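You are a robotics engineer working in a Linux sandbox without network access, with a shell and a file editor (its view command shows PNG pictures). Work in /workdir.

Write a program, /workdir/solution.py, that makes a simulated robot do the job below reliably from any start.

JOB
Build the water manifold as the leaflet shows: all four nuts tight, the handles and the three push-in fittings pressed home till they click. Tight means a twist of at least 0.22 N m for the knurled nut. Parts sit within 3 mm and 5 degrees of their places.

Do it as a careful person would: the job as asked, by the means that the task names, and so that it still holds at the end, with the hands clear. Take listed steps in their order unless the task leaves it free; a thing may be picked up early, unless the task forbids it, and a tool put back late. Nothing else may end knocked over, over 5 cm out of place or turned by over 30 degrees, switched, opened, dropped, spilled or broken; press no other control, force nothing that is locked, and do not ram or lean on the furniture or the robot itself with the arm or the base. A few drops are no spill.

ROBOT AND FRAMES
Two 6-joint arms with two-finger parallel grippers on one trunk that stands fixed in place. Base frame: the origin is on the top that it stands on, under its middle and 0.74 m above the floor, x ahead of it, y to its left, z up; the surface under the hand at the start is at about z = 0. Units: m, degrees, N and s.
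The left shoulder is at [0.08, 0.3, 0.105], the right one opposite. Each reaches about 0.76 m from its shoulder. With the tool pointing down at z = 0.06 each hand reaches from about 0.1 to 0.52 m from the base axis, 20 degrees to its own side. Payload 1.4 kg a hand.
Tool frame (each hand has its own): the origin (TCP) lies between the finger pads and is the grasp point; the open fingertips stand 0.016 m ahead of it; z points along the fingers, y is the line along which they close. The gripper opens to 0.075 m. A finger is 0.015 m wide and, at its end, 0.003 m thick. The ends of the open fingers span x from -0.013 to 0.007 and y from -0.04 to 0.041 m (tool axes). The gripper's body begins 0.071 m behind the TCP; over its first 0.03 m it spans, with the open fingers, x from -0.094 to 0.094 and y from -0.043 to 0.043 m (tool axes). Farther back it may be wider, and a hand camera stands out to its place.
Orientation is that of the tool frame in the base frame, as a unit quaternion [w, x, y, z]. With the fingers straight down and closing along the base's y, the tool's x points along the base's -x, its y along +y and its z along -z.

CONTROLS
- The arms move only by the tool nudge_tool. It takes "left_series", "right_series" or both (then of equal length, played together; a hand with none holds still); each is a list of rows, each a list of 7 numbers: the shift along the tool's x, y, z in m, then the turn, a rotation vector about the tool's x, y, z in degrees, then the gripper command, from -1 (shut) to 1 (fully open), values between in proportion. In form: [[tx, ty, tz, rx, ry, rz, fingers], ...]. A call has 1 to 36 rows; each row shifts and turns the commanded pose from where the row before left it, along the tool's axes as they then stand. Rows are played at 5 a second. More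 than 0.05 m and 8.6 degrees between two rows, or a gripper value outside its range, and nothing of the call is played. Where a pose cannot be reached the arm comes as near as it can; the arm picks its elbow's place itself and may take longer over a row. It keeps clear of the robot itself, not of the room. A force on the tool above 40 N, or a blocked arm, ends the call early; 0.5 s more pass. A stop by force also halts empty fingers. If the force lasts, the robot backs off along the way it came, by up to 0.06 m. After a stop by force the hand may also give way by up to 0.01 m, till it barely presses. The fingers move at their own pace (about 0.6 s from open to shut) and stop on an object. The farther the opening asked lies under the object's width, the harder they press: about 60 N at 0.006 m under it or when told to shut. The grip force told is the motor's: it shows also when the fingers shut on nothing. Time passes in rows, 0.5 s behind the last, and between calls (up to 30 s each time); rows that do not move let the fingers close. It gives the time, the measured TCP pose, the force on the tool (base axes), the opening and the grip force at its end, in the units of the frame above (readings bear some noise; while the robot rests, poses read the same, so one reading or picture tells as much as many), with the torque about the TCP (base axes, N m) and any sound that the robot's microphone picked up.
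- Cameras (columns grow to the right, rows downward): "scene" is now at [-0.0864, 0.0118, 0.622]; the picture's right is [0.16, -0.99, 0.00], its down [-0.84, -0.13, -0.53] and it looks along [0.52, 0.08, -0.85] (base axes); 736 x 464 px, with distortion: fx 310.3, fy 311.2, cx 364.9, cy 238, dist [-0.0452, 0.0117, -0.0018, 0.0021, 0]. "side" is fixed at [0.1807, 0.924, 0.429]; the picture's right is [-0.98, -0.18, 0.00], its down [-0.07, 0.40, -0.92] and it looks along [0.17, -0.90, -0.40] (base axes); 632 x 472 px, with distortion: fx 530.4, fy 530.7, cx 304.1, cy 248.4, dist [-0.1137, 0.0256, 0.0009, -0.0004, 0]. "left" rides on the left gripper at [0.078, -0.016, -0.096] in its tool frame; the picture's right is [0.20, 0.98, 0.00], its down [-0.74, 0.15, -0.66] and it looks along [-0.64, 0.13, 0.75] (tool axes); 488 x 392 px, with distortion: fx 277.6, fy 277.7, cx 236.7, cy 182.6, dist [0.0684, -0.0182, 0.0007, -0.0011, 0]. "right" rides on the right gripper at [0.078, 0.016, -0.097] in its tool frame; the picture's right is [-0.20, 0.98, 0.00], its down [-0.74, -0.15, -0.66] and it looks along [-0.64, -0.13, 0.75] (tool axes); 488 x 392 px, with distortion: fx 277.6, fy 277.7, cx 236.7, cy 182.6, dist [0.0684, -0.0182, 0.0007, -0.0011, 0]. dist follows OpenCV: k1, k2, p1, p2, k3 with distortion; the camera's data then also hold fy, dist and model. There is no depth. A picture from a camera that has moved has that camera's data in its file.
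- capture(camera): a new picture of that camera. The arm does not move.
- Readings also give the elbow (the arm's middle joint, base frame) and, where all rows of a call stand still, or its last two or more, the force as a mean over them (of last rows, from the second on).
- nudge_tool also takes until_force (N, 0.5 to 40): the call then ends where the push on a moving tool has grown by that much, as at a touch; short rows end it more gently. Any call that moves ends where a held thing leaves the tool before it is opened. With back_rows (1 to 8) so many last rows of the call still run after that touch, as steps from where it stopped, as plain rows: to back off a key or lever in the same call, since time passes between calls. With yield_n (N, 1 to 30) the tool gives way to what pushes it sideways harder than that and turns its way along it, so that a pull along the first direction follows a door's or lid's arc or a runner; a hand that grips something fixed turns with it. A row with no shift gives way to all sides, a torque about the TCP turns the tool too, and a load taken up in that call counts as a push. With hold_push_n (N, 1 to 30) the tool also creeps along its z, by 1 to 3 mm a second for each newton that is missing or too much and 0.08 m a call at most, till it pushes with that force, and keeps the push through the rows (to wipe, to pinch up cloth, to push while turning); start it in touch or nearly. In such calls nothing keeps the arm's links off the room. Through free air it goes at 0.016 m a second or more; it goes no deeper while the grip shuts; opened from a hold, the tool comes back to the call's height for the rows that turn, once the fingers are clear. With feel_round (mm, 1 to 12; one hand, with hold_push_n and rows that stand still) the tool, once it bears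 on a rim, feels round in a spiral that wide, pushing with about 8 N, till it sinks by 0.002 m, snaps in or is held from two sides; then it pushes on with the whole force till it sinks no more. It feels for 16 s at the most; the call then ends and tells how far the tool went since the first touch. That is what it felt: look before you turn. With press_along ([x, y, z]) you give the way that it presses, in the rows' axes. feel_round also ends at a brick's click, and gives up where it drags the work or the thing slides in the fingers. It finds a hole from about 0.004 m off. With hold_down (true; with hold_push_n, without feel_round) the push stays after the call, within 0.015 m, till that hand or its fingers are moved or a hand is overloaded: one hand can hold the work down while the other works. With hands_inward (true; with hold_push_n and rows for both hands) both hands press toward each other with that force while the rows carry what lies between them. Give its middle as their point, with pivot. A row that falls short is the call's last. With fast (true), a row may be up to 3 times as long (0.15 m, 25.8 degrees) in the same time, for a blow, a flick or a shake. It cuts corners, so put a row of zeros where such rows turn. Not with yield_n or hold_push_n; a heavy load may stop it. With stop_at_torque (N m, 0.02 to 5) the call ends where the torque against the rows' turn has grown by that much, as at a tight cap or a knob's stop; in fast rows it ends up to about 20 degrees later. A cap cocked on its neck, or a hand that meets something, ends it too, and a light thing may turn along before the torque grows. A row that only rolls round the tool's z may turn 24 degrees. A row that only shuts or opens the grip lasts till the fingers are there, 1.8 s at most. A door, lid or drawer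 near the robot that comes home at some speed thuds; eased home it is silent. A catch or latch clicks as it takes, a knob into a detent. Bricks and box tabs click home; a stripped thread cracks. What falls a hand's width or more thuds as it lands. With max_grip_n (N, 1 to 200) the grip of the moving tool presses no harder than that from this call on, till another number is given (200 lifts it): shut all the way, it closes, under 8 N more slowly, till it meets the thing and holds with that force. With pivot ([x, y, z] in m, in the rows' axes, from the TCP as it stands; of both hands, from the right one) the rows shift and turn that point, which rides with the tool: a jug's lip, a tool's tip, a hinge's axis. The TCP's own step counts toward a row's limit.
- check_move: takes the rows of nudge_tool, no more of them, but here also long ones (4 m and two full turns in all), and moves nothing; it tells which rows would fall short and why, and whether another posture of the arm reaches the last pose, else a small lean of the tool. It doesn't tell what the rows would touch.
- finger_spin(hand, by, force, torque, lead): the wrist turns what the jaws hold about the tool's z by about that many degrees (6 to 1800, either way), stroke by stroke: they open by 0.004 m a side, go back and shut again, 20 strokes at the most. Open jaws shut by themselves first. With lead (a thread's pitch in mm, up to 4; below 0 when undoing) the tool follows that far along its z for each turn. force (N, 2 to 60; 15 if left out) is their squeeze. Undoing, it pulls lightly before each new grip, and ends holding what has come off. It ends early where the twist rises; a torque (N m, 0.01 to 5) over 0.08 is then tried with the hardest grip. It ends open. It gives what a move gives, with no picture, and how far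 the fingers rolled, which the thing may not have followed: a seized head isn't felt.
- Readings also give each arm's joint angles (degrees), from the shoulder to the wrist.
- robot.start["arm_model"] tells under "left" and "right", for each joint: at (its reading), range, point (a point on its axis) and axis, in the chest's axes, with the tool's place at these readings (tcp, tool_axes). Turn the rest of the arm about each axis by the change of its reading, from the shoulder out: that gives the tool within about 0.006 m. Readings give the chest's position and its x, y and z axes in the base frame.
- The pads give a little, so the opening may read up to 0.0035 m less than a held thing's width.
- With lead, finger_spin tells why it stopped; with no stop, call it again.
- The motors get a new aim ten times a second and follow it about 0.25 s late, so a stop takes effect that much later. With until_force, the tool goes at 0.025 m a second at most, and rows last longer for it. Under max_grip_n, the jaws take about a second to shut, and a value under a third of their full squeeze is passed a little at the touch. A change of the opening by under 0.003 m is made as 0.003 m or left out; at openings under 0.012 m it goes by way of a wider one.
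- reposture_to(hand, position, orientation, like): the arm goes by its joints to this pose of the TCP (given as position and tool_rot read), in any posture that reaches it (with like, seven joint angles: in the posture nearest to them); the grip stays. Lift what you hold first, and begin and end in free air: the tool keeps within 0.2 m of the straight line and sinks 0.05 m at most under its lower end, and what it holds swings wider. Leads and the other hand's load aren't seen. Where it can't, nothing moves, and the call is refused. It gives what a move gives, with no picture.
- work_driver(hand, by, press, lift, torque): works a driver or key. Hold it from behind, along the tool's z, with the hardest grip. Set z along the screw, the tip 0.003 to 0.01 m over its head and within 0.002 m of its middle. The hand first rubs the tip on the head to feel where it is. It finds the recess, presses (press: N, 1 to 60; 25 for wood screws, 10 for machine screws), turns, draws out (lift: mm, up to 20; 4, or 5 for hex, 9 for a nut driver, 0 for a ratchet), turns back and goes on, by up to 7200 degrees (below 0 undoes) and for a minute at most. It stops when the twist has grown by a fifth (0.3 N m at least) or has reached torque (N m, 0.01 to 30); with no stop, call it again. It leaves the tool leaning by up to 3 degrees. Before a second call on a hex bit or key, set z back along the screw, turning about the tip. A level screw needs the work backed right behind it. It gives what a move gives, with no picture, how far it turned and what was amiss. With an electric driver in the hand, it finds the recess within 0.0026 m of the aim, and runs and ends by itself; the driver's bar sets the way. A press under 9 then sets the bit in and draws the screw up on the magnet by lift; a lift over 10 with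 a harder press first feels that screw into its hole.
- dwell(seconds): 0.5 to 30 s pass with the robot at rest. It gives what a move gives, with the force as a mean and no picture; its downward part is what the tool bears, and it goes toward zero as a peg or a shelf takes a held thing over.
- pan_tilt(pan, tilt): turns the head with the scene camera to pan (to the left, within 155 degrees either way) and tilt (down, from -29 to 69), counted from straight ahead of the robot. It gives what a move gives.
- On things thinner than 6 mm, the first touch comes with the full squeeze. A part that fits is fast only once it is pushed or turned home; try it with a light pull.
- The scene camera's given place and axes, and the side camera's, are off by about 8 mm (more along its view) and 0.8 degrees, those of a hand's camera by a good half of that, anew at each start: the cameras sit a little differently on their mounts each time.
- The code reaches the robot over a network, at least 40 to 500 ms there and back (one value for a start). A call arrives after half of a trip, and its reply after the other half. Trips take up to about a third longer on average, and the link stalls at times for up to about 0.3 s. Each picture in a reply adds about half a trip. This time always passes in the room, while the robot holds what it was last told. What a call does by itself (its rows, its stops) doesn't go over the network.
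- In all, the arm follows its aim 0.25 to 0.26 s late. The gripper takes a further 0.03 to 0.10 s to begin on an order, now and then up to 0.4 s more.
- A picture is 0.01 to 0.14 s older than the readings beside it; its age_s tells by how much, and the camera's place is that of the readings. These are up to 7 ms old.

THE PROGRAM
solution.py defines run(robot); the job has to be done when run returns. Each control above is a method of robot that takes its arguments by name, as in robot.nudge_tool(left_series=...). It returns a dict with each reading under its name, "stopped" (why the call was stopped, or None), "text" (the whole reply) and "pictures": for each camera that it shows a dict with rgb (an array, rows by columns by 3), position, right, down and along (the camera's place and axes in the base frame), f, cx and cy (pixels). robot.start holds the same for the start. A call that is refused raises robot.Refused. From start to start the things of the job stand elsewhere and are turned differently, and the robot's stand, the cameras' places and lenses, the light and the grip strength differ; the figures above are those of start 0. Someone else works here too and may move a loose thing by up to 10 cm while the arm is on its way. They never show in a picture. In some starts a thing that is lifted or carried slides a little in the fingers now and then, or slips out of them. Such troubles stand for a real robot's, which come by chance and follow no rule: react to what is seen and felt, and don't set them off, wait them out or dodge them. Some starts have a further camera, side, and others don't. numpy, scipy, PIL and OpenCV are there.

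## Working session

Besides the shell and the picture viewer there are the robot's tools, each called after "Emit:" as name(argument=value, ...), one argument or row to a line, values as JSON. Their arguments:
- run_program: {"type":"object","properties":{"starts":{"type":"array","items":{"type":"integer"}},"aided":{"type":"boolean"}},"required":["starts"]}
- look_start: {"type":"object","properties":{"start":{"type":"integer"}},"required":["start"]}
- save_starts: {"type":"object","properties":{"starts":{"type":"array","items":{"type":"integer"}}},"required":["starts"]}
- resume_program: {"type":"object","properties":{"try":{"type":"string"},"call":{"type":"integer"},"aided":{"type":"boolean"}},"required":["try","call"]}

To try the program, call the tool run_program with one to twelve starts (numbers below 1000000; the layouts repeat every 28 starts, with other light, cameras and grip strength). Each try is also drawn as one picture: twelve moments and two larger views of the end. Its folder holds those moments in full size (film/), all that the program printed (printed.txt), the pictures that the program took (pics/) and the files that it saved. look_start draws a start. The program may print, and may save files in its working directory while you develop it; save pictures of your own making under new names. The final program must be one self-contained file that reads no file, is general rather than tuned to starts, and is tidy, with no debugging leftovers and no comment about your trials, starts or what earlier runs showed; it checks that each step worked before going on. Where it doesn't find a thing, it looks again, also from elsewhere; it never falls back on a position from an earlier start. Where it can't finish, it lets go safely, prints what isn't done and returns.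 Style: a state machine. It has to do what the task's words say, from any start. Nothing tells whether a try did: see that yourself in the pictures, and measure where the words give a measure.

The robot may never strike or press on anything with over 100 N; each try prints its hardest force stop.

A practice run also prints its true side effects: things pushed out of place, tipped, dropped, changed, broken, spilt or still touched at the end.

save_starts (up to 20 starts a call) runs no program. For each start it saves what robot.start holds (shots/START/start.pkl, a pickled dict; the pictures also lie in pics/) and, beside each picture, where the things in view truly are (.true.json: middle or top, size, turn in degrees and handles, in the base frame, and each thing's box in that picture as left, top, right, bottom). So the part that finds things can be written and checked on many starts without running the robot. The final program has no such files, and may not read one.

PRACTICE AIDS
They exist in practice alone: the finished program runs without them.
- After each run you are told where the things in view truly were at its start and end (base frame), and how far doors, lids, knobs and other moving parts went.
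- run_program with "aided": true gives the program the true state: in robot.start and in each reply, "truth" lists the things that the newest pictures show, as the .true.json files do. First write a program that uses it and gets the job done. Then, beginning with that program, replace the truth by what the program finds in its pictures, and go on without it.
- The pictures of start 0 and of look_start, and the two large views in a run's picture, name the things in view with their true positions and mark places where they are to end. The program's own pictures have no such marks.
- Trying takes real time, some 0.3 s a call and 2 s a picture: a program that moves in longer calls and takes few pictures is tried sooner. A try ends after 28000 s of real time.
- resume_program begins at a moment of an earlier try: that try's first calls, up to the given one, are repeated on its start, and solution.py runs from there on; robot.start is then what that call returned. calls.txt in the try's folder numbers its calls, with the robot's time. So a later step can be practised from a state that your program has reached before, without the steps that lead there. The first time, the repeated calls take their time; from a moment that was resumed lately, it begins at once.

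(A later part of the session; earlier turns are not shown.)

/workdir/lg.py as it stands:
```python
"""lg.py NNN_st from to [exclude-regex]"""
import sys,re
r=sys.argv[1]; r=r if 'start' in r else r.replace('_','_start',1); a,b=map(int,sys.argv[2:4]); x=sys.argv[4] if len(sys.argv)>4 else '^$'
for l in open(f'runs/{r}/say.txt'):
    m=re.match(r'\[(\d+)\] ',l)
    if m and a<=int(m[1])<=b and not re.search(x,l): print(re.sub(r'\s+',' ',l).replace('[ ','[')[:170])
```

```bash
cd /workdir && cat src/80_job.py
```

```text
# ---------------------------------------------------------------------------- the job

class Job:
    """The state machine. Each state does one step, checks it, and returns the next state."""
    PATIENCE = 7                    # troubles over one slot before the job is given up
    TIGHT = 0.22                    # N m
    PRESSES = (14, 22, 30, 36)      # N, tried in turn until a part clicks
    FAULTS = (ArithmeticError, AttributeError, LookupError, TypeError, ValueError, cv2.error)

    def __init__(self, robot):
        self.mishaps = (Trouble, robot.Refused, *self.FAULTS)
        self.cell = Cell(robot)
        self.planner = Planner(self.cell)
        self.arm = self.cell.arms[0]
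        self.slot = self.cell.slots[0]
        self.errand = Errand()
        self.yaw = 0.0              # heading of the hand where it now works
        self.stroke = None          # swivels where the strokes on a nut begin and end
        self.running_twist = 0.0    # what the twist reads while a nut runs freely
        self.glances, self.calibrated = [], []

    def run(self):
        state = self.glance
        while state:
            say('STATE', state.__name__, self.arm.name, self.slot, 't', max(arm.reply['t'] for arm in self.cell.arms))  #D
            try:
                state = state()
            except self.mishaps as trouble:
                if not isinstance(trouble, Trouble): say(_tb.format_exc())  #D
                print("%s, %s: %s" % (self.slot, state.__name__, trouble))
                say('TROUBLE', trouble)  #D
                self.slot.troubles += 1
                state = self.recover
            if state and self.slot.troubles > self.PATIENCE:
                state = self.give_up

    # -- getting to know the place

    def glance(self):
        """Keeps a picture of the places that the arms will hide once they are parked."""
        self.glances.append(self.cell.overlook(0, 60))
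        return self.survey

    def survey(self):
        """Looks the bench over from the head, with the arms out of the way."""
        cell = self.cell
        cell.park_arms()
        located = False
        for pan, tilt in ((-3, 58), (-35, 52), (35, 56), (0, 40), (0, 69)):
            picture, camera = cell.overlook(pan, tilt)
            if cell.locate_board(picture, camera):
                cell.review(picture, camera)
                view = cell.discover_far(picture, camera)
                cell.bench, located = cell.bench if located else view, True
                if cell.missing(self.slot.kind) <= 0:
                    break
        if not located:
            raise Trouble("the manifold is not in sight")
        if self.glances:
            cell.discover_far(*self.glances.pop())
        return self.calibrate

    def calibrate(self):
        """Learns each arm's errors from its camera's pictures of its own fingers and of the board."""
        cell = self.cell
        for arm in cell.arms:
            if arm in self.calibrated:
                continue
            self.arm, good = arm, 0
            views = ((280, 0, 0, 75), (250, -20, 25, 50), (240, 20, -30, 30), (230, 0, 0, 60), (260, -30, 0, 40))
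            for distance, swivel, roll, jaws in views:
                tool = self.planner.viewpoint(arm, carry(cell.board(), [0, 0, 50]), distance, swivel * arm.side, roll)
                if tool is not None and good < 3:
                    arm.jaws = jaws
                    cell.go(arm, tool)
                    picture = arm.capture()
                    if cell.sight_fingers(arm, picture).accepted:
                        good += cell.sight_board(cell.hide_hand(arm, picture), arm.camera).accepted
            say(arm.name, *[cell.belief[arm.name, k] for k in ('offsets', 'sag', 'stand', 'mount')], cell.belief['board'])  #D
            if good < 2:
                raise Trouble("the %s hand's camera does not show its fingers and the board" % arm.name)
            self.calibrated.append(arm)
        return self.choose

    def comb(self):
        """Seeks a missing part with the hands' cameras, from the likeliest place outward."""
        cell, kind = self.cell, self.slot.kind
        missing = cell.missing(kind)
        fellows = [cell.belief[part][:2] for part in cell.parts if part.kind is kind] or [cell.board()[:2, 3]]
        hint = np.r_[cell.last_seen.get(kind, fellows[-1]), 0]
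        grid = hint + list(itertools.product(range(-560, 561, 140), range(-980, 981, 140), [0]))
        local = carry(inverse(cell.board()), grid)
        grid = grid[(local[:, 0] > -260) & (local[:, 0] < 380) & (np.abs(local[:, 1]) < 580)]
        spots = [(hint, [swivel]) for swivel in (0, 70, -70)]
        spots += [(point, (0, 50, -50)) for point in sorted(grid, key=lambda point: norm(point - hint))[1:]]
        for point, swivels in spots:
            arms = sorted(cell.arms, key=lambda arm: abs(arm.distance(point) - 380) - 80 * (arm is self.arm))
            for arm, swivel in itertools.product(arms, swivels):
                tool = self.planner.viewpoint(arm, point, 270, swivel)
                if tool is not None:
                    self.arm, arm.jaws = arm, WIDEST
                    cell.go(arm, tool)
                    picture = cell.look(arm)
                    cell.sight_board(picture, arm.camera)
                    cell.discover_near(arm, picture, point, kind if kind in cell.dropped | {CARTRIDGE} else None)
                    break
            if cell.missing(kind) < missing:
                return self.choose
        self.slot.troubles += 2
        raise Trouble("a %s is nowhere in sight" % kind.name)

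    def choose(self):
        if self.arm.load:
            return self.carry
        waiting = [slot for slot in self.cell.slots if not slot.done]
        if not waiting:
            return self.finish
        waiting = [slot for slot in waiting if slot.kind is waiting[0].kind]
        self.slot = max(waiting, key=lambda slot: slot.part is not None)
        if not any(slot.troubles for slot in waiting):
            for arm in self.cell.arms:
                arm.shyness = 0.0
        if self.slot.part:
            return self.revisit
        if not self.cell.loose(self.slot.kind):
            return self.comb
        self.errand = self.planner.errand(waiting)
        self.arm, self.slot = self.errand.arm, self.errand.slot
        self.slot.troubles += 0.25
        say('errand', self.errand.cost, self.arm.name, self.errand.pitch, self.cell.place(self.errand.part), self.slot, self.errand.stopover)  #D
        return self.approach

    # -- taking a part

    def grasp_pose(self, share):
        """The tool round the errand's part, or a share of the way up to where it is clear of it."""
        part = self.errand.part
        tool = self.cell.frame(part) @ pose(axes=rz(self.yaw)) @ inverse(self.errand.grip.hold(self.errand.pitch))
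        return part.kind.over(tool, share)

    def part_shows(self):
        """Checks the errand's part in the hand's picture, and seeks it nearby if it is not there."""
        cell, arm, part = self.cell, self.arm, self.errand.part
        picture, place = cell.look(arm), cell.place(part)
        if cell.sight_close(arm, picture, part):
            return True
        cell.forget(part)
        cell.mirages.append((part.kind, place))
        cell.discover_near(arm, picture, place, part.kind if part.kind in cell.dropped else None)
        return False

    def approach(self):
        cell, arm, part, grip = self.cell, self.arm, self.errand.part, self.errand.grip
        _, self.yaw = self.planner.on_bench(arm, part, grip.hold(self.errand.pitch), cell.frame(part), grip.width)
        arm.jaws = grip.width + (10 if part.fallen else 16)
        cell.go(arm, self.grasp_pose(1))
        if self.part_shows():
            return self.grasp
        return self.survey if cell.missing(part.kind) > 0 else self.choose

    def grasp(self):
        cell, arm, part = self.cell, self.arm, self.errand.part
        arm.settle(self.grasp_pose(1), 0.7)
        arm.glide(self.grasp_pose(0.2), 6)
        if not self.part_shows():
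            raise Trouble("the part is gone from under the hand")
        for vigour in (0.3, 0.4, 0.5):
            arm.settle(self.grasp_pose(0), vigour)
            error = unscrew(inverse(arm.tool()) @ self.grasp_pose(0))
            say('  grasp err', error)  #D
            if (np.abs(error[:3]) < [1.2, 2.0, 2.0]).all():
                break
        hold = inverse(arm.tool()) @ cell.frame(part) @ pose(axes=rz(self.yaw))
        hold[1, 3] = 0
        arm.set_jaws(0, max_grip_n=200)
        width = self.errand.grip.width
        arm.take(part, np.clip(arm.opening + 1, width, 2 * part.kind.radius) if part.fallen else width, hold)
        st(arm, 'gripped')  #D
        arm.check_load()
        arm.glide(part.kind.over(arm.tool(), 1), 5)
        arm.check_load()
        return self.carry

    # -- putting it in its place

    def carry(self):
        cell, arm = self.cell, self.arm
        if self.errand.stopover is not None:
            return self.set_down
        _, self.yaw = self.planner.on_board(arm, self.slot, arm.hold())
        if self.yaw is None:
            return self.set_down
        cell.go(arm, arm.above(self.slot_pose(self.slot.kind.entry + 14), 18))
        arm.check_load()
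        cell.sight_load(arm, arm.capture())
        say('  carried', unscrew(arm.hold() @ inverse(self.slot.kind.hold(self.errand.pitch))))  #D
        return self.align

    def slot_pose(self, height):
        """The tool when its load stands upright over the slot, with its lower end at this height."""
        return pose(self.cell.above(self.slot, height), rz(self.yaw)) @ inverse(self.arm.hold())

    def align(self):
        arm, entry = self.arm, self.slot.kind.entry
        for attempt in range(7):
            height = entry + (5 if attempt else 10)
            arm.settle(self.slot_pose(height), 0.6 if attempt else 1.0)
            arm.check_load()
            self.cell.look_at_board(arm, by_feel=self.slot.troubles > 1)
            error = (arm.tool() @ arm.hold())[:2, 3] - self.cell.above(self.slot, 0)[:2]
            say('  align', error, 'hold', unscrew(arm.hold() @ inverse(self.slot.kind.hold(self.errand.pitch)))); tru(self.cell, arm)  #D
            if attempt and norm(error) < 0.45 + 0.2 * attempt:
                return self.insert
        raise Trouble("the hand does not come to rest over the place")

    def insert(self):
        """Lowers the part into its guide and on to its seat. Where it sticks, it is shaken and tried all round."""
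        arm, kind = self.arm, self.slot.kind
        shifts = np.r_[np.zeros((1, 3)), circle(2.0, 0, 6), circle(3.5, 0, 8)] @ rz(self.yaw).T
        for height in (kind.entry - 8, kind.home - 3):
            arm.glide(self.slot_pose(height), 2)
            st(arm, 'down %.0f' % height)  #D
            for shift in shifts:
                arm.check_load()
                if arm.load_height() < max(height, kind.home) + 3.5 + 0.5 * shift.any():
                    break
                arm.settle(shifted(self.slot_pose(height), shift), 0.6, free=False)
                st(arm, 'shaken')  #D
            if arm.load_height() > max(height, kind.home) + 4.5:
                raise Trouble("the part does not go down")
        return self.press if kind.clicks else self.release

    def press(self):
        arm, joints = self.arm, self.arm.joints
        for force in self.PRESSES:
            arm.bear(joints, force)
            st(arm, 'pressed %d' % force); tru(self.cell, arm)  #D
            if "snap" in arm.sounds:
                break
        arm.bear(joints, 0)
        st(arm, 'eased')  #D
        if "snap" not in arm.sounds:
            raise Trouble("the part does not click")
        return self.release

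    def leave_in_slot(self):
        arm, slot = self.arm, self.slot
        slot.part, slot.clicked, arm.load = arm.load, "snap" in arm.sounds, None
        slot.part.home, slot.part.fallen = pose([slot.x, slot.y, slot.kind.home]), False

    def release(self):
        arm, slot = self.arm, self.slot
        arm.relax()
        self.leave_in_slot()
        arm.set_jaws(slot.kind.width + 12)
        arm.withdraw(slot.kind.clearance)
        arm.set_jaws(WIDEST)
        return self.inspect

    def revisit(self):
        """Takes a hand back to where it can see the slot."""
        point = self.cell.above(self.slot, self.slot.kind.home + 20)
        for arm in sorted(self.cell.arms, key=lambda arm: arm.distance(point)):
            for distance in (190, 220, 250):
                tool = self.planner.viewpoint(arm, point, distance)
                if tool is not None:
                    self.arm, arm.jaws = arm, WIDEST
                    self.cell.go(arm, tool)
                    return self.inspect
        raise Trouble("no hand can get a view of the place")

    def inspect(self):
        cell, slot, part = self.cell, self.slot, self.slot.part
        offset = cell.sight_fitted(cell.look_at_board(self.arm), part)
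        tru(cell, at=cell.place(slot.part))  #D
        if offset is None:
            slot.part = None
            cell.forget(part)
            return self.comb
        if offset[2] > 4.5 or (slot.kind.clicks and not slot.clicked):
            slot.part = None
            cell.put(part, shifted(cell.frame(part), offset[:3]), 1)
            raise Trouble("the part is not home")
        if slot.kind is NUT:
            return self.reach_nut
        slot.done = True
        return self.choose

    def set_down(self):
        """Leaves the load on a free place of the bench."""
        cell, arm, part = self.cell, self.arm, self.arm.load
        cell.sight_load(arm, arm.capture())
        near = arm.tool()[:3, 3] if self.errand.stopover is None else self.errand.stopover
        frame = self.planner.leaving_pose(arm, near)
        cell.go(arm, part.kind.over(frame @ inverse(arm.hold()), 1))
        arm.check_load()
        cell.sight_load(arm, arm.capture())
        tool = frame @ inverse(arm.hold())
        arm.settle(shifted(tool, 12 * UP), 0.7)
        arm.glide(shifted(tool, -7 * UP), 2)
        arm.check_load()
        st(arm, 'set down'); tru(cell, arm)  #D
        arm.relax()
        cell.put(part, pose(np.r_[(arm.tool() @ arm.hold())[:2, 3], frame[2, 3]], frame[:3, :3]), 5)
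        arm.load = None
        arm.set_jaws(arm.load_width + 16)
        arm.glide(part.kind.over(tool, 1), 5)
        self.part_shows()
        return self.choose

    # -- screwing a nut tight

    def nut_pose(self, swivel, rise=0.0):
        return self.planner.round_nut(self.arm, self.slot, self.errand.pitch, swivel, rise)

    def swivel_to(self, swivel, rise=0.0, **options):
        """Turns the hand about the nut's axis."""
        arm = self.arm
        now = turn_vector(arm.aim[:3, :3] @ arm.aim_for(self.nut_pose(0))[:3, :3].T)[2]
        swivels = np.linspace(now, swivel, int(abs(swivel - now) / 7.5) + 2)
        aims = [arm.aim_for(self.nut_pose(one, rise)) for one in swivels[1:]]
        return arm.follow(arm.line_to(aims[0], 6.0) + aims[1:], **options)

    def reach_nut(self):
        cell = self.cell
        arm, pitch, *self.stroke = self.planner.strokes(self.slot)
        say('strokes', arm.name, pitch, *self.stroke)  #D
        self.arm, self.errand = arm, Errand(0, arm, pitch, self.slot.part, self.slot)
        arm.jaws = WIDEST
        cell.go(arm, arm.above(self.nut_pose(0), 40))
        cell.look_at_board(arm)
        arm.jaws = NUT.width + 18
        arm.settle(arm.above(self.nut_pose(0), 32), 0.6)
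        arm.glide(self.nut_pose(0), 5)
        cell.look_at_board(arm)
        return self.screw_down

    def screw_down(self):
        """Turns the nut stroke by stroke until it is seen to be down and the twist rises.
        The grip is so light that the fingers slip long before the thread could suffer."""
        arm, part, (begin, end) = self.arm, self.slot.part, self.stroke
        idle = 0
        while idle < 900:
            self.swivel_to(begin)
            arm.set_jaws(0, max_grip_n=22)
            stopped = self.swivel_to(end, -3, expect_stop=True, stop_at_torque=0.3)["stopped"]
            st(arm, 'stroke'); tru(self.cell, arm, only='nut')  #D
            self.running_twist = self.running_twist if stopped else arm.twist()
            arm.set_jaws(NUT.width + 18)
            idle += begin - end
            if stopped or idle >= 650:
                self.swivel_to(0)
                offset = self.cell.sight_fitted(self.cell.look_at_board(arm), part)
                if offset is None:
                    raise Trouble("the nut does not show")
                part.home[2, 3] += offset[2]
                if stopped and part.home[2, 3] < NUT_TIGHT_Z + 2.5:
                    return self.tighten
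                idle = 0 if offset[2] < -1.2 else idle
        return self.restart_thread

    def restart_thread(self):
        """A nut that does not go down is turned back until its thread can take anew."""
        begin, end = self.stroke
        for _ in range(2):
            self.swivel_to(end)
            self.arm.set_jaws(0, max_grip_n=45)
            self.swivel_to(begin, -3)
            self.arm.set_jaws(NUT.width + 18)
        self.swivel_to(0)
        raise Trouble("the nut does not go down")

    def tighten(self):
        """Turns on in small steps with a firmer grip until the twist is measured to be well past tight."""
        arm, (begin, end) = self.arm, self.stroke
        swivels = np.arange(min(begin, 30), end, -2.5)[:28]
        self.swivel_to(swivels[0])
        arm.settle(self.nut_pose(swivels[0]), 0.4)
        arm.set_jaws(0, max_grip_n=38)
        friction, proofs = np.clip(self.running_twist, 0.1, 0.25), 0
        for swivel in swivels[1:]:
            arm.follow([arm.aim_for(self.nut_pose(swivel))] * 3)
            st(arm, 'more %.0f' % swivel); tru(self.cell, arm, only='nut')  #D
            proofs += arm.twist() - friction > 1.5 * self.TIGHT
            if proofs == 2:
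                self.slot.done, self.slot.twist = True, arm.twist() - friction
                break
        arm.relax()
        arm.set_jaws(NUT.width + 18)
        self.swivel_to(0)
        arm.withdraw(45)
        if not self.slot.done:
            raise Trouble("the nut does not take the twist")
        return self.choose

    # -- troubles, and the end

    def recover(self):
        """Gets the hand into free air, and goes to find out anew how things stand."""
        cell, arm, state = self.cell, self.arm, self.survey
        arm.relax()
        arm.follow([arm.aim] * 5, expect_stop=True)
        if arm.load and arm.holds() and "snap" not in arm.sounds and arm.withdraw(45) and arm.holds():
            return state
        if arm.load:
            arm.relax()
            frame = arm.tool() @ arm.hold()
            if norm((frame[:3, 3] - cell.above(self.slot, 0))[:2]) < 15:
                self.leave_in_slot()
                state = self.revisit
            else:
                cell.put(arm.load, frame, 0)
                cell.forget(arm.load)
                cell.dropped.add(arm.load.kind)
                arm.load, state = None, self.comb
        arm.set_jaws(max(arm.jaws, arm.opening + 12))
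        arm.withdraw(45)
        return state

    def give_up(self):
        for step in (self.recover, self.set_down, self.cell.park_arms):
            try:
                if step != self.set_down or self.arm.load:
                    step()
            except self.mishaps as trouble:
                print("while letting go: %s" % trouble)
        self.report()

    def finish(self):
        self.cell.park_arms()
        self.report()

    def report(self):
        slots = self.cell.slots
        print("%d of %d parts are fitted and seen to be home; %d have clicked; the nuts took %s N m." % (
            sum(slot.done for slot in slots), len(slots), sum(slot.clicked for slot in slots),
            ", ".join("%.2f" % slot.twist for slot in slots if slot.kind is NUT)))
        if not all(slot.done for slot in slots):
            print("Not done: " + ", ".join(str(slot) for slot in slots if not slot.done))


def run(robot):
    Job(robot).run()
```

```bash
cd /workdir && cat src/70_cell.py
```

```text
# ---------------------------------------------------------------------------- the work place

@dataclass(eq=False)
class Part:
    kind: Kind
    home: np.ndarray = None     # its pose on the board, once it is there
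    fallen: bool = False


@dataclass(eq=False)
class Slot:
    """A place on the board that takes one part."""
    kind: Kind
    x: float
    y: float
    part: Part = None
    clicked: bool = False
    twist: float = 0.0          # what a nut has been measured to take, in N m
    done: bool = False
    troubles: float = 0.0

    def __str__(self):
        return "%s (%s pipe, %s)" % (self.kind.name, "hot" if self.x > 0 else "cold", "left" if self.y > 0 else "right")


def build_order():
    seats = [(x, y) for x in (ROW, -ROW) for y in (SEAT, -SEAT)]
    slots = [Slot(kind, x, y) for kind in (CARTRIDGE, RING, NUT) for x, y in seats]
    slots += [Slot(RED if x > 0 else BLUE, x, y) for x, y in seats]
    return slots + [Slot(kind, *COLLETS[kind.name][:2]) for kind in (VENT, GAUGE, ARRESTER)]


class Cell:
    """The bench with all that is on it, and the ways of the arms across it."""
    BOARD_SLACK = (0.15, 0.15, 0.3, 0.12, 0.12, 0.08)
    PART_SLACK = (0.15, 0.15, 0.8, 1.0, 1.0, 1.0)
    FAR_SLACK = (1.5, 1.5, 3.0, 0.2, 0.2, 0.2)

    def __init__(self, robot):
        self.robot, self.belief = robot, Belief()
        self.arms = [Arm(robot, self.belief, name) for name in SIDES]
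        self.belief.put("scene", [8, 8, 14, 0.7, 0.7, 0.7])
        self.slots = build_order()
        self.parts, self.holders, self.leaflet = [], {}, []
        self.last_seen = {}     # for a kind, where one of it went missing
        self.dropped = set()    # the kinds of which one may be lying about
        self.mirages = []       # kinds and places where a close look showed no such part
        self.bench = None       # the latest overview from the head

    # -- where things are

    def board(self):
        return on_bench(self.belief["board"])

    def frame(self, part):
        if part.home is not None:
            return self.board() @ part.home
        return tumbled(self.belief[part])

    def place(self, part):
        return self.frame(part)[:3, 3]

    def put(self, part, frame, spread):
        """Notes that a part is loose, at about this pose."""
        axis = frame[:3, 2]
        part.home, part.fallen = None, bool(axis[2] < 0.75)
        if part not in self.parts:
            self.parts.append(part)
        if part.fallen:
            self.dropped.add(part.kind)
            self.belief.put(part, [spread, spread, 2, 6, 3], [*frame[:3, 3], bearing(axis), angle_between(axis, UP)])
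        else:
            raised = frame[2, 3] > 12 or bool(part.kind.rest)
            self.belief.put(part, [spread, spread, 2 * raised, 0, 0], [*frame[:2, 3], frame[2, 3] * raised, 0, 0])

    def above(self, slot, height):
        return carry(self.board(), [slot.x, slot.y, height])

    def stack(self, slot):
        return [other.part for other in self.slots if (other.x, other.y) == (slot.x, slot.y)]

    def standing(self):
        return [part for part in self.parts if all(part is not arm.load for arm in self.arms)]

    def loose(self, kind=None):
        return [part for part in self.standing() if part.home is None and kind in (None, part.kind)]

    def missing(self, kind):
        return sum(slot.kind is kind for slot in self.slots) - sum(part.kind is kind for part in self.parts)

    def scenery(self, without=()):
        solids = self.leaflet + (placed(BOARD, self.board()) if "board" in self.belief.blocks else [])
        for part in self.standing():
            if part not in without:
                solids += placed(part.kind.solids, self.frame(part))
        return [solid.unsought() for solid in solids if solid.planes is not None]

    def obstacles(self, without=()):
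        holders = [solid for place in self.holders.values() for solid in placed(HOLDER, pose([*place[:2], 0]))]
        return self.scenery(without) + holders

    # -- seeing

    def sight_part(self, picture, camera, part, slack=PART_SLACK, least=0.45, mark=-1):
        others = placed(self.scenery([part]), inverse(self.frame(part)))
        fit = self.belief.sight(picture, part.kind.solids + others, lambda: inverse(camera()) @ self.frame(part),
                                slack, least, mark=mark)
        debug_sight(self, part.kind.name)  #D
        picture.camera = camera()
        if part.kind.rest and fit.accepted and not part.fallen and self.place(part)[2] < DECK:
            self.holders[part.kind] = self.place(part)
        return fit

    def sight_close(self, arm, picture, part):
        """Whether a loose part shows to a hand: just where it is expected, or else nearby."""
        mark = -1 if part.fallen else part.kind.mark
        if self.sight_part(picture, arm.camera, part, least=0.64, mark=mark).accepted:
            return True
        self.belief.loosen(part, [5, 5, 0, 5 * part.fallen, 0])
        arm.doubt()
        return self.sight_part(picture, arm.camera, part, least=0.5, mark=mark).accepted

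    def sight_board(self, picture, camera, slack=BOARD_SLACK, least=0.48):
        fitted = [solid.unsought() for part in self.standing() if part.home is not None
                  for solid in placed(part.kind.solids, part.home)]
        fit = self.belief.sight(picture, BOARD + fitted, lambda: inverse(camera()) @ self.board(), slack, least, 60)
        debug_sight(self, "board")  #D
        picture.camera = camera()
        return fit

    def sight_fingers(self, arm, picture):
        fit = self.belief.sight(picture, finger_edges(arm.side, arm.opening), lambda: inverse(arm.mount()),
                                (0.3, 0.3, 0.3, 0.1, 0.1, 0.1), 0.62)
        debug_sight(self, "fingers")  #D
        return fit

    def sight_load(self, arm, picture):
        """Finds how the load sits in the fingers, also if it has slid."""
        solids = arm.load.kind.solids + placed(hand_solids(arm.opening), inverse(arm.hold()))
        slide, slid, share = np.array([3.0, 0.4, 3.0, 1.0, 7.0, 0.1]), np.zeros(6), 0.45
        for along, about in itertools.product((0, -7, -14, 7), (0, -14, 14)):
            start = arm.hold() @ pose(along * UP) @ inverse(arm.hold())
            start = pose(axes=ry(about)) @ start
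            fit = fit_outline(picture, solids, lambda v: inverse(arm.mount()) @ screw(v) @ start @ arm.hold(),
                              np.diag(slide ** 2), reach=24, spacing=2.0)
            say('  wide', along, about, fit.share, unscrew(screw(fit.values) @ start))  #D
            if fit.share > share + 0.06 * bool(along or about):
                slid, share = unscrew(screw(fit.values) @ start), fit.share
            if share > 0.6:
                break
        if norm(slid[::2] / slide[::2]) > 0.7:
            arm.expect_hold(screw(slid) @ arm.hold(), slide)
            solids = arm.load.kind.solids + placed(hand_solids(arm.opening), inverse(arm.hold()))
        self.belief.loosen((arm.name, "hold"), [0.4, 0.1, 0.3, 0.3, 0.8, 0])
        fit = self.belief.sight(picture, solids, lambda: inverse(arm.mount()) @ arm.hold(),
                                (0.1, 0.1, 0.5, 0.4, 0.4, 0.4), 0.4, 20)
        debug_sight(self, "load")  #D
        return fit

    def sight_fitted(self, picture, part):
        """How a part on the board stands off its home: a shift and a turn, or None if it does not show."""
        view, frame = inverse(picture.camera), self.frame(part)
        solids = part.kind.solids + placed(self.scenery([part]), inverse(frame))
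        rises = np.arange(0, part.kind.entry - part.home[2, 3] + 6, 8)
        fits = [fit_outline(picture, solids, lambda v: view @ nudged(frame, v + [0, 0, rise, 0, 0, 0]),
                            np.diag([0.5, 0.5, 4, 1.5, 1.5, 0.1]) ** 2, reach=18, spacing=2.0) for rise in rises]
        fit, rise = max(zip(fits, rises), key=lambda one: one[0].share - 0.1 * bool(one[1]))
        fit.values[2] += rise
        say('  fitted', part.kind.name, fit.share, fit.values, frame[2, 3] + fit.values[2])  #D
        return fit.values if fit.share > 0.42 + 0.1 * bool(rise) else None

    def hide_hand(self, arm, picture):
        picture.camera = arm.mount()
        picture.hide(hand_solids(arm.opening) + (placed(arm.load.kind.solids, arm.hold()) if arm.load else []))
        picture.camera = arm.camera()
        return picture

    def look(self, arm):
        return self.hide_hand(arm, arm.capture())

    def look_at_board(self, arm, by_feel=False):
        """A picture from the hand, which is then known relative to the board and to its load.
        By feel, a faint view of the board will do, and a load that does not show is taken to sit as it was gripped."""
        picture = arm.capture()
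        if arm.load and not self.sight_load(arm, picture).accepted and not by_feel:
            raise Trouble("the %s does not show in the fingers" % arm.load.kind.name)
        self.hide_hand(arm, picture)
        for drift, least in (([0.3, 0.3, 0.1], 0.33 if by_feel else 0.42), ([4, 4, 1.4], 0.48)):
            self.belief.loosen("board", drift)
            if self.sight_board(picture, arm.camera, least=least).accepted:
                return picture
            arm.doubt()
        raise Trouble("the board does not show where it is expected")

    def overlook(self, pan, tilt):
        """A picture from the head, and a function that gives its camera's true pose."""
        self.robot.pan_tilt(pan=float(pan), tilt=float(tilt))
        picture = Picture(self.robot.capture(camera="scene")["pictures"]["scene"])

        def camera():
            return picture.given @ screw(self.belief["scene"])

        picture.camera = camera()
        return picture, camera

    def locate_board(self, picture, camera):
        """Finds the board and the leaflet in a picture from the head. Tells whether both are known."""
        if "board" not in self.belief.blocks or not self.sight_board(picture, camera, self.FAR_SLACK).accepted:
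            found = find_board(picture)
            if found is None:
                return False
            self.belief.put("board", [15, 15, 2], found)
            self.sight_board(picture, camera, self.FAR_SLACK)
        found = find_leaflet(picture, self.belief["board"])
        if found is not None:
            self.leaflet = placed(LEAFLET, on_bench(found))
        return bool(self.leaflet)

    def review(self, picture, camera):
        """Checks the loose parts against a picture from the head and forgets those that are gone."""
        for part in self.loose():
            fit = self.sight_part(picture, camera, part, self.FAR_SLACK)
            if not fit.accepted and fit.outline.visible > 0.55:
                self.forget(part)

    def forget(self, part):
        say('  forget', part.kind.name, self.place(part))  #D
        self.last_seen[part.kind] = self.place(part)[:2]
        self.parts.remove(part)

    def hide_known(self, picture):
        picture.hide(placed(BOARD[1:], self.board()), 2)
        for part in self.standing():
            picture.hide(placed(part.kind.solids, self.frame(part)), 1)

    def no_places(self, kind):
        """Solids in which no part of the kind can be, among them places that have twice been found empty."""
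        places = [place for other, place in self.mirages if other is kind]
        twice = [a for a, b in itertools.combinations(places, 2) if norm(a - b) < 15]
        return self.scenery() + MAST + [rod(8, -10, 40).at(pose(place)) for place in twice]

    def admit(self, kind, frame, picture, camera, slack):
        part = Part(kind)
        self.put(part, frame, 12)
        self.sight_part(picture, camera, part, slack, 0.3)
        say('  found', kind.name, self.belief[part])  #D

    def discover(self, view, camera, slack):
        """Adds the missing parts that an overview shows standing on the bench."""
        picture = view.picture
        self.hide_known(picture)
        picture.hide(placed(BOARD[:1], self.board()), 1)
        for kind in KINDS:
            if self.missing(kind) > 0:
                hidden = picture.hidden.copy()
                places = view.find(kind, self.no_places(kind), self.missing(kind))
                hidden, picture.hidden = picture.hidden, hidden
                for place in places:
                    self.admit(kind, pose([*place, kind.rest]), picture, camera, slack)
                picture.hidden = hidden

    def discover_far(self, picture, camera):
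        """Adds the missing parts that a picture from the head shows, and gives its overview."""
        picture.camera = camera()
        view = Overview(picture, (-150, -650), (820, 650), 3.0)
        self.discover(view, camera, self.FAR_SLACK)
        return view

    def discover_near(self, arm, picture, place, stray=None):
        """Adds the missing parts that a hand's picture shows; one of the stray kind may also have fallen."""
        view = Overview(picture, place[:2] - 170, place[:2] + 170, 2.0)
        hidden = picture.hidden.copy()
        self.discover(view, arm.camera, self.PART_SLACK)
        if stray and self.missing(stray) > 0:
            picture.hidden = hidden
            self.hide_known(picture)
            frame = view.find_stray(stray, self.no_places(stray))
            if frame is not None:
                self.admit(stray, frame, picture, arm.camera, self.PART_SLACK)

    # -- going

    def detours(self, arm, joints):
        """The posture, and higher and more folded ones near it."""
        ways = ((40, 0), (80, 0), (60, 50), (120, 30), (100, 110), (170, 70), (150, 190), (110, -110))
        return [joints] + [raised for way in ways if (raised := arm.raised(joints, *way)) is not None]

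    def travel(self, arm, goal, margin=22.0):
        """Takes the arm to a posture by the shortest detour that keeps clear of everything."""
        obstacles = self.obstacles() + [block([-900, -900, 0], [900, 900, 30])]
        opening = max(arm.opening, arm.jaws)
        ends = [(chain(arm.side, end)[-1][:3, 3], arm.room(end, obstacles, opening, arm.load))
                for end in (arm.joints, goal)]

        def lack(start, end):
            worst = 0.0
            for joints in np.linspace(start, end, int(2 + np.abs(end - start).max() / 2.5)):
                at = chain(arm.side, joints)[-1][:3, 3]
                needed = min(margin, *(room - 2 + 0.12 * max(norm(at - place) - 40, 0) for place, room in ends))
                worst = max(worst, needed - arm.room(joints, obstacles, opening, arm.load))
            return worst

        def length(route):
            return (np.abs(np.diff([arm.joints, *route], axis=0)) * [1, 1, 1, 0.5, 0.3, 0.1]).sum()

        outs = [(out, lack(arm.joints, out)) for out in self.detours(arm, arm.joints)]
        backs = [(back, lack(back, goal)) for back in self.detours(arm, goal)]
        routes = [([out, back, goal], max(first, last)) for out, first in outs for back, last in backs]
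        best, least = None, 12.0
        for route, short in sorted(routes, key=lambda one: length(one[0])):
            short = max(short, lack(*route[:2])) if short < least else short
            if short < least:
                best, least = route, short
        if best is None:
            raise Trouble("no clear way for the %s arm" % arm.name)
        if least > 0: say('  travel lack', least, [e[1] for e in ends])  #D
        arm.swing(best)

    def park_arms(self, but=None):
        for arm in self.arms:
            if arm is not but and np.abs(arm.joints - PARKED).max() > 3:
                self.travel(arm, PARKED)

    def go(self, arm, target):
        """Takes a hand to a pose in free air, with the other arm out of the way."""
        self.park_arms(but=arm)
        self.travel(arm, arm.posture(target))
```

```bash
cd /workdir && python3 lg.py 018_1007 0 14 | cut -c1-170 | head -60; echo ....; python3 lg.py 018_1007 485 620 'sight|board|travel' | cut -c1-170 | head -80
```

```text
[0] STATE glance left cartridge (hot pipe, left) t 0.00 
[2] STATE survey left cartridge (hot pipe, left) t 0.00 
[8] locate [278. -104.3 0.4] 0.73 
[8] see board ok 0.73 n425 vis0.75 m0 [0.1 -1.7 -2.3 0.1 0.1 -0. ] 
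[8] locate [501.1 -47.8 1.5] 0.96 
[8] locate [501.1 -47.8 1.5] 0.96 
[8] see arrester ok 0.93 n45 vis1.00 m0 [-0. 0.4 0.4 -0. 0. -0. ] 
[8] found arrester [429.4 -208.1 6.9 0. 0. ] 
[8] see gauge ok 0.66 n38 vis1.00 m0 [0.3 -0.1 1.1 -0. 0. 0. ] 
[8] found gauge [423.6 -135.9 3.3 0. 0. ] 
[8] see vent ok 0.96 n55 vis1.00 m0 [-0.5 -0.3 1.4 -0. 0. -0. ] 
[8] found vent [479.5 254.1 2.3 0. 0. ] 
[8] see cartridge ok 0.86 n51 vis0.81 m0 [-0.4 0.5 -0. 0. -0. 0. ] 
[8] found cartridge [357.5 -328.6 0. 0. 0. ] 
[8] see cartridge ok 0.85 n54 vis0.81 m0 [0.6 0. 0.7 0. 0. -0. ] 
[8] found cartridge [260.8 -401.4 0. 0. 0. ] 
[8] see cartridge ok 0.81 n47 vis0.82 m0 [-0. 0.6 0.1 0. 0. -0. ] 
[8] found cartridge [423.8 135. 0. 0. 0. ] 
[8] see cartridge ok 0.75 n43 vis0.79 m0 [-0.1 0.2 0.1 0. 0. -0. ] 
[8] found cartridge [356.5 144.8 0. 0. 0. ] 
[8] see red handle ok 0.99 n34 vis0.95 m0 [-0.1 0. -0. -0. 0. -0. ] 
[8] found red handle [453.2 -436.1 0. 0. 0. ] 
[8] see red handle ok 0.95 n33 vis0.97 m0 [-0. 0. 0.1 -0. -0. 0. ] 
[8] found red handle [509.1 -331.4 0. 0. 0. ] 
[8] see blue handle ok 0.98 n37 vis0.88 m0 [-0.1 0.1 0.2 0. 0. -0. ] 
[8] found blue handle [215.8 367.8 0. 0. 0. ] 
[8] see ring ok 0.96 n50 vis1.00 m0 [0. 0. 0.4 -0. 0. -0. ] 
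[8] found ring [117.2 48.4 0. 0. 0. ] 
[8] see ring ok 0.95 n48 vis1.00 m0 [-0.2 0.1 0.5 -0. 0. -0. ] 
[8] found ring [161.9 116. 0. 0. 0. ] 
[8] see ring ok 0.94 n43 vis1.00 m0 [-0.3 -0. 0.4 -0. 0. -0. ] 
[8] found ring [302.8 209.1 0. 0. 0. ] 
[8] see ring ok 0.94 n43 vis1.00 m0 [-0.2 -0. 0.2 -0. 0. -0. ] 
[8] found ring [297.6 127. 0. 0. 0. ] 
[8] see nut ok 0.95 n65 vis1.00 m0 [0.9 -0.1 -2.1 0. -0. 0. ] 
[8] found nut [240.5 242.3 0. 0. 0. ] 
[8] see nut ok 0.94 n60 vis1.00 m0 [1.3 0.5 -1.3 0. -0. 0. ] 
[8] found nut [394.5 358.5 0. 0. 0. ] 
[8] see nut ok 0.92 n60 vis1.00 m0 [-0.5 0.1 -0.7 0. 0. -0. ] 
[8] found nut [305. -337.6 0. 0. 0. ] 
[8] see blue handle ok 0.86 n36 vis0.96 m0 [-0.2 -0. 0.3 -0. 0. -0. ] 
[8] found blue handle [160.5 452.4 0. 0. 0. ] 
[8] see nut ok 0.63 n35 vis1.00 m0 [1.3 1.7 -1.1 -0. -0. -0. ] 
[8] found nut [569.1 435. 0. 0. 0. ] 
[8] STATE calibrate left cartridge (hot pipe, left) t 24.30 
[11] see fingers ok 0.90 n237 vis0.82 m19 [-1.5 -4.5 -16.3 0.5 -0.2 0.1] 
[11] see board ok 0.77 n609 vis0.49 m6 [-18.4 -15.6 -19.2 1.7 -1.2 -3.7] 
[13] see fingers ok 0.88 n270 vis0.96 m1 [-0.1 -0.2 -0.2 0. 0.1 0. ] 
[13] see board ok 0.74 n611 vis0.49 m1 [-0.1 -0.4 -0.2 0.1 -0.1 0.1] 
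....
[485] more 22 low [213.8 -62.3 97.9] tilt [0.2 -0.4] lag [-0.7 -2. 0.9 -0.2 -0.1 3.2] F [0.8, -2.3, 1.8] T [0.41, -0.1, 0.36] open 38.50 33.10 
[486] more 20 low [213.7 -62. 97.9] tilt [-0. -0.1] lag [-0.9 -1.7 0.9 0.1 0.1 4. ] F [-6.2, 8.2, 0.0] T [0.12, -0.23, 0.56] open 38.50 33.20 
[487] more 18 low [213.8 -62.2 98. ] tilt [-0.2 -0.2] lag [-0.8 -2.1 1.1 0. 0.3 4.5] F [-0.5, -0.8, 0.6] T [0.45, -0.2, 0.56] open 38.50 32.90 
[491] STATE choose left nut (cold pipe, left) t 1438.00 
[491] STATE comb left nut (cold pipe, right) t 1438.00 
[503] see blue handle ok 0.95 n67 vis0.43 m1 [-0.2 0.4 -0.6 -0.7 0.5 0.7] 
[503] found blue handle [143.7 455.8 0. 0. 0. ] 
[579] STATE recover right nut (cold pipe, right) t 1832.00 
[582] STATE survey right nut (cold pipe, right) t 1838.00 
[585] locate [482.5 -45.8 1. ] 0.96 
[585] locate [482.6 -45.7 1. ] 0.96 
[585] see arrester ok 0.94 n45 vis1.00 m0 [-0.1 0. 0.3 -0. 0. -0. ] 
[585] see gauge ok 0.67 n39 vis1.00 m0 [-0. 0. 0.7 -0. 0. -0. ] 
[585] see vent ok 0.95 n54 vis1.00 m0 [0. -0.2 0.3 -0. 0. -0. ] 
[585] see red handle ok 0.98 n34 vis0.95 m0 [-0.1 -0. 0.3 -0. -0. -0. ] 
[585] see red handle ok 0.96 n33 vis0.97 m0 [-0.2 -0. 0.4 -0. 0. -0. ] 
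[585] see blue handle ok 0.98 n37 vis0.88 m0 [0. -0. -0.1 0. -0. 0. ] 
[585] see blue handle NO 0.00 n0 vis0.98 m0 [0. -0. 0. 0. 0. 0.] 
[585] forget blue handle [144. 456. 0.] 
[587] locate [482.8 -46.5 1.1] 0.98 
[587] locate [482.8 -46.4 1. ] 0.99 
[587] see arrester ok 0.94 n44 vis1.00 m0 [0.3 -0.1 0.5 -0. -0. 0. ] 
[587] see gauge ok 0.66 n40 vis1.00 m0 [0.3 0.3 0.7 -0. -0. 0. ] 
[587] see vent ok 0.96 n71 vis1.00 m0 [0.3 0.5 1.6 0. 0. -0. ] 
[587] see red handle ok 0.93 n29 vis0.97 m0 [0.1 -0.2 0.1 -0. -0. -0. ] 
[587] see red handle ok 0.92 n30 vis0.97 m0 [0.3 0.1 0.3 -0. 0. -0. ] 
[587] see blue handle ok 0.98 n49 vis0.76 m0 [0.5 -0. 1.1 0. -0. 0. ] 
[589] locate [481.6 -45.4 0.8] 0.97 
[589] locate [481.6 -45.5 0.8] 0.97 
[589] see arrester ok 0.92 n58 vis1.00 m0 [0.1 0.4 0.3 0. -0. 0. ] 
[589] see gauge ok 0.69 n51 vis1.00 m0 [0. 0.4 0.4 0. -0. 0. ] 
[589] see vent ok 0.94 n51 vis1.00 m0 [-0.1 -0.5 0.2 -0. 0. -0. ] 
[589] see red handle ok 0.94 n47 vis0.96 m0 [-0.3 0.3 0.3 0. 0. -0. ] 
[589] see red handle ok 0.96 n44 vis0.98 m0 [-0.1 0.2 0.1 0. 0. -0. ] 
[589] see blue handle ok 0.98 n34 vis0.95 m0 [-0.6 -0.6 -0.3 0. 0. -0. ] 
[591] locate [482.4 -45.7 0.9] 0.97 
[591] locate [482.5 -45.6 0.8] 0.97 
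[591] see arrester ok 0.90 n42 vis1.00 m0 [-0. 0.1 0.5 0. 0. -0. ] 
[591] see gauge ok 0.70 n42 vis1.00 m0 [-0.2 0.1 0.3 0. 0. 0. ] 
[591] see vent ok 0.94 n52 vis1.00 m0 [0.1 0.1 0.6 -0. 0. -0. ] 
[591] see red handle ok 0.97 n35 vis0.97 m0 [-0. -0. 0.2 -0. -0. 0. ] 
[591] see red handle ok 0.95 n33 vis0.97 m0 [-0.1 -0.1 0.3 -0. -0. 0. ] 
[591] see blue handle ok 0.99 n43 vis0.94 m0 [0.1 -0.3 0.5 0. -0. 0. ] 
[593] locate [482.3 -45.6 1. ] 0.95 
[593] locate [482.3 -45.4 0.8] 0.96 
[593] see arrester ok 0.93 n50 vis1.00 m0 [0. 0. 0.4 -0. -0. -0. ] 
[593] see gauge ok 0.66 n42 vis1.00 m0 [-0.1 -0.2 0.4 -0. 0. -0. ] 
[593] see vent ok 0.95 n58 vis1.00 m0 [-0.1 -0.2 0.3 -0. 0. -0. ] 
[593] see red handle ok 0.96 n37 vis0.97 m0 [0.1 0.1 0.2 -0. -0. 0. ] 
[593] see red handle ok 0.96 n37 vis1.00 m0 [0.2 0.1 0.2 -0. -0. 0. ] 
[593] see blue handle ok 0.98 n39 vis0.93 m0 [-0. 0.2 -0. 0. 0. -0. ] 
[593] STATE calibrate right nut (cold pipe, right) t 1843.20 
[593] STATE choose right nut (cold pipe, right) t 1843.20 
[593] STATE comb right nut (cold pipe, right) t 1843.20 
[605] see blue handle ok 0.95 n66 vis0.43 m1 [-0.1 0.3 -0.4 -0.7 0.5 0.6] 
[605] found blue handle [143.8 455.7 0. 0. 0. ] 
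```

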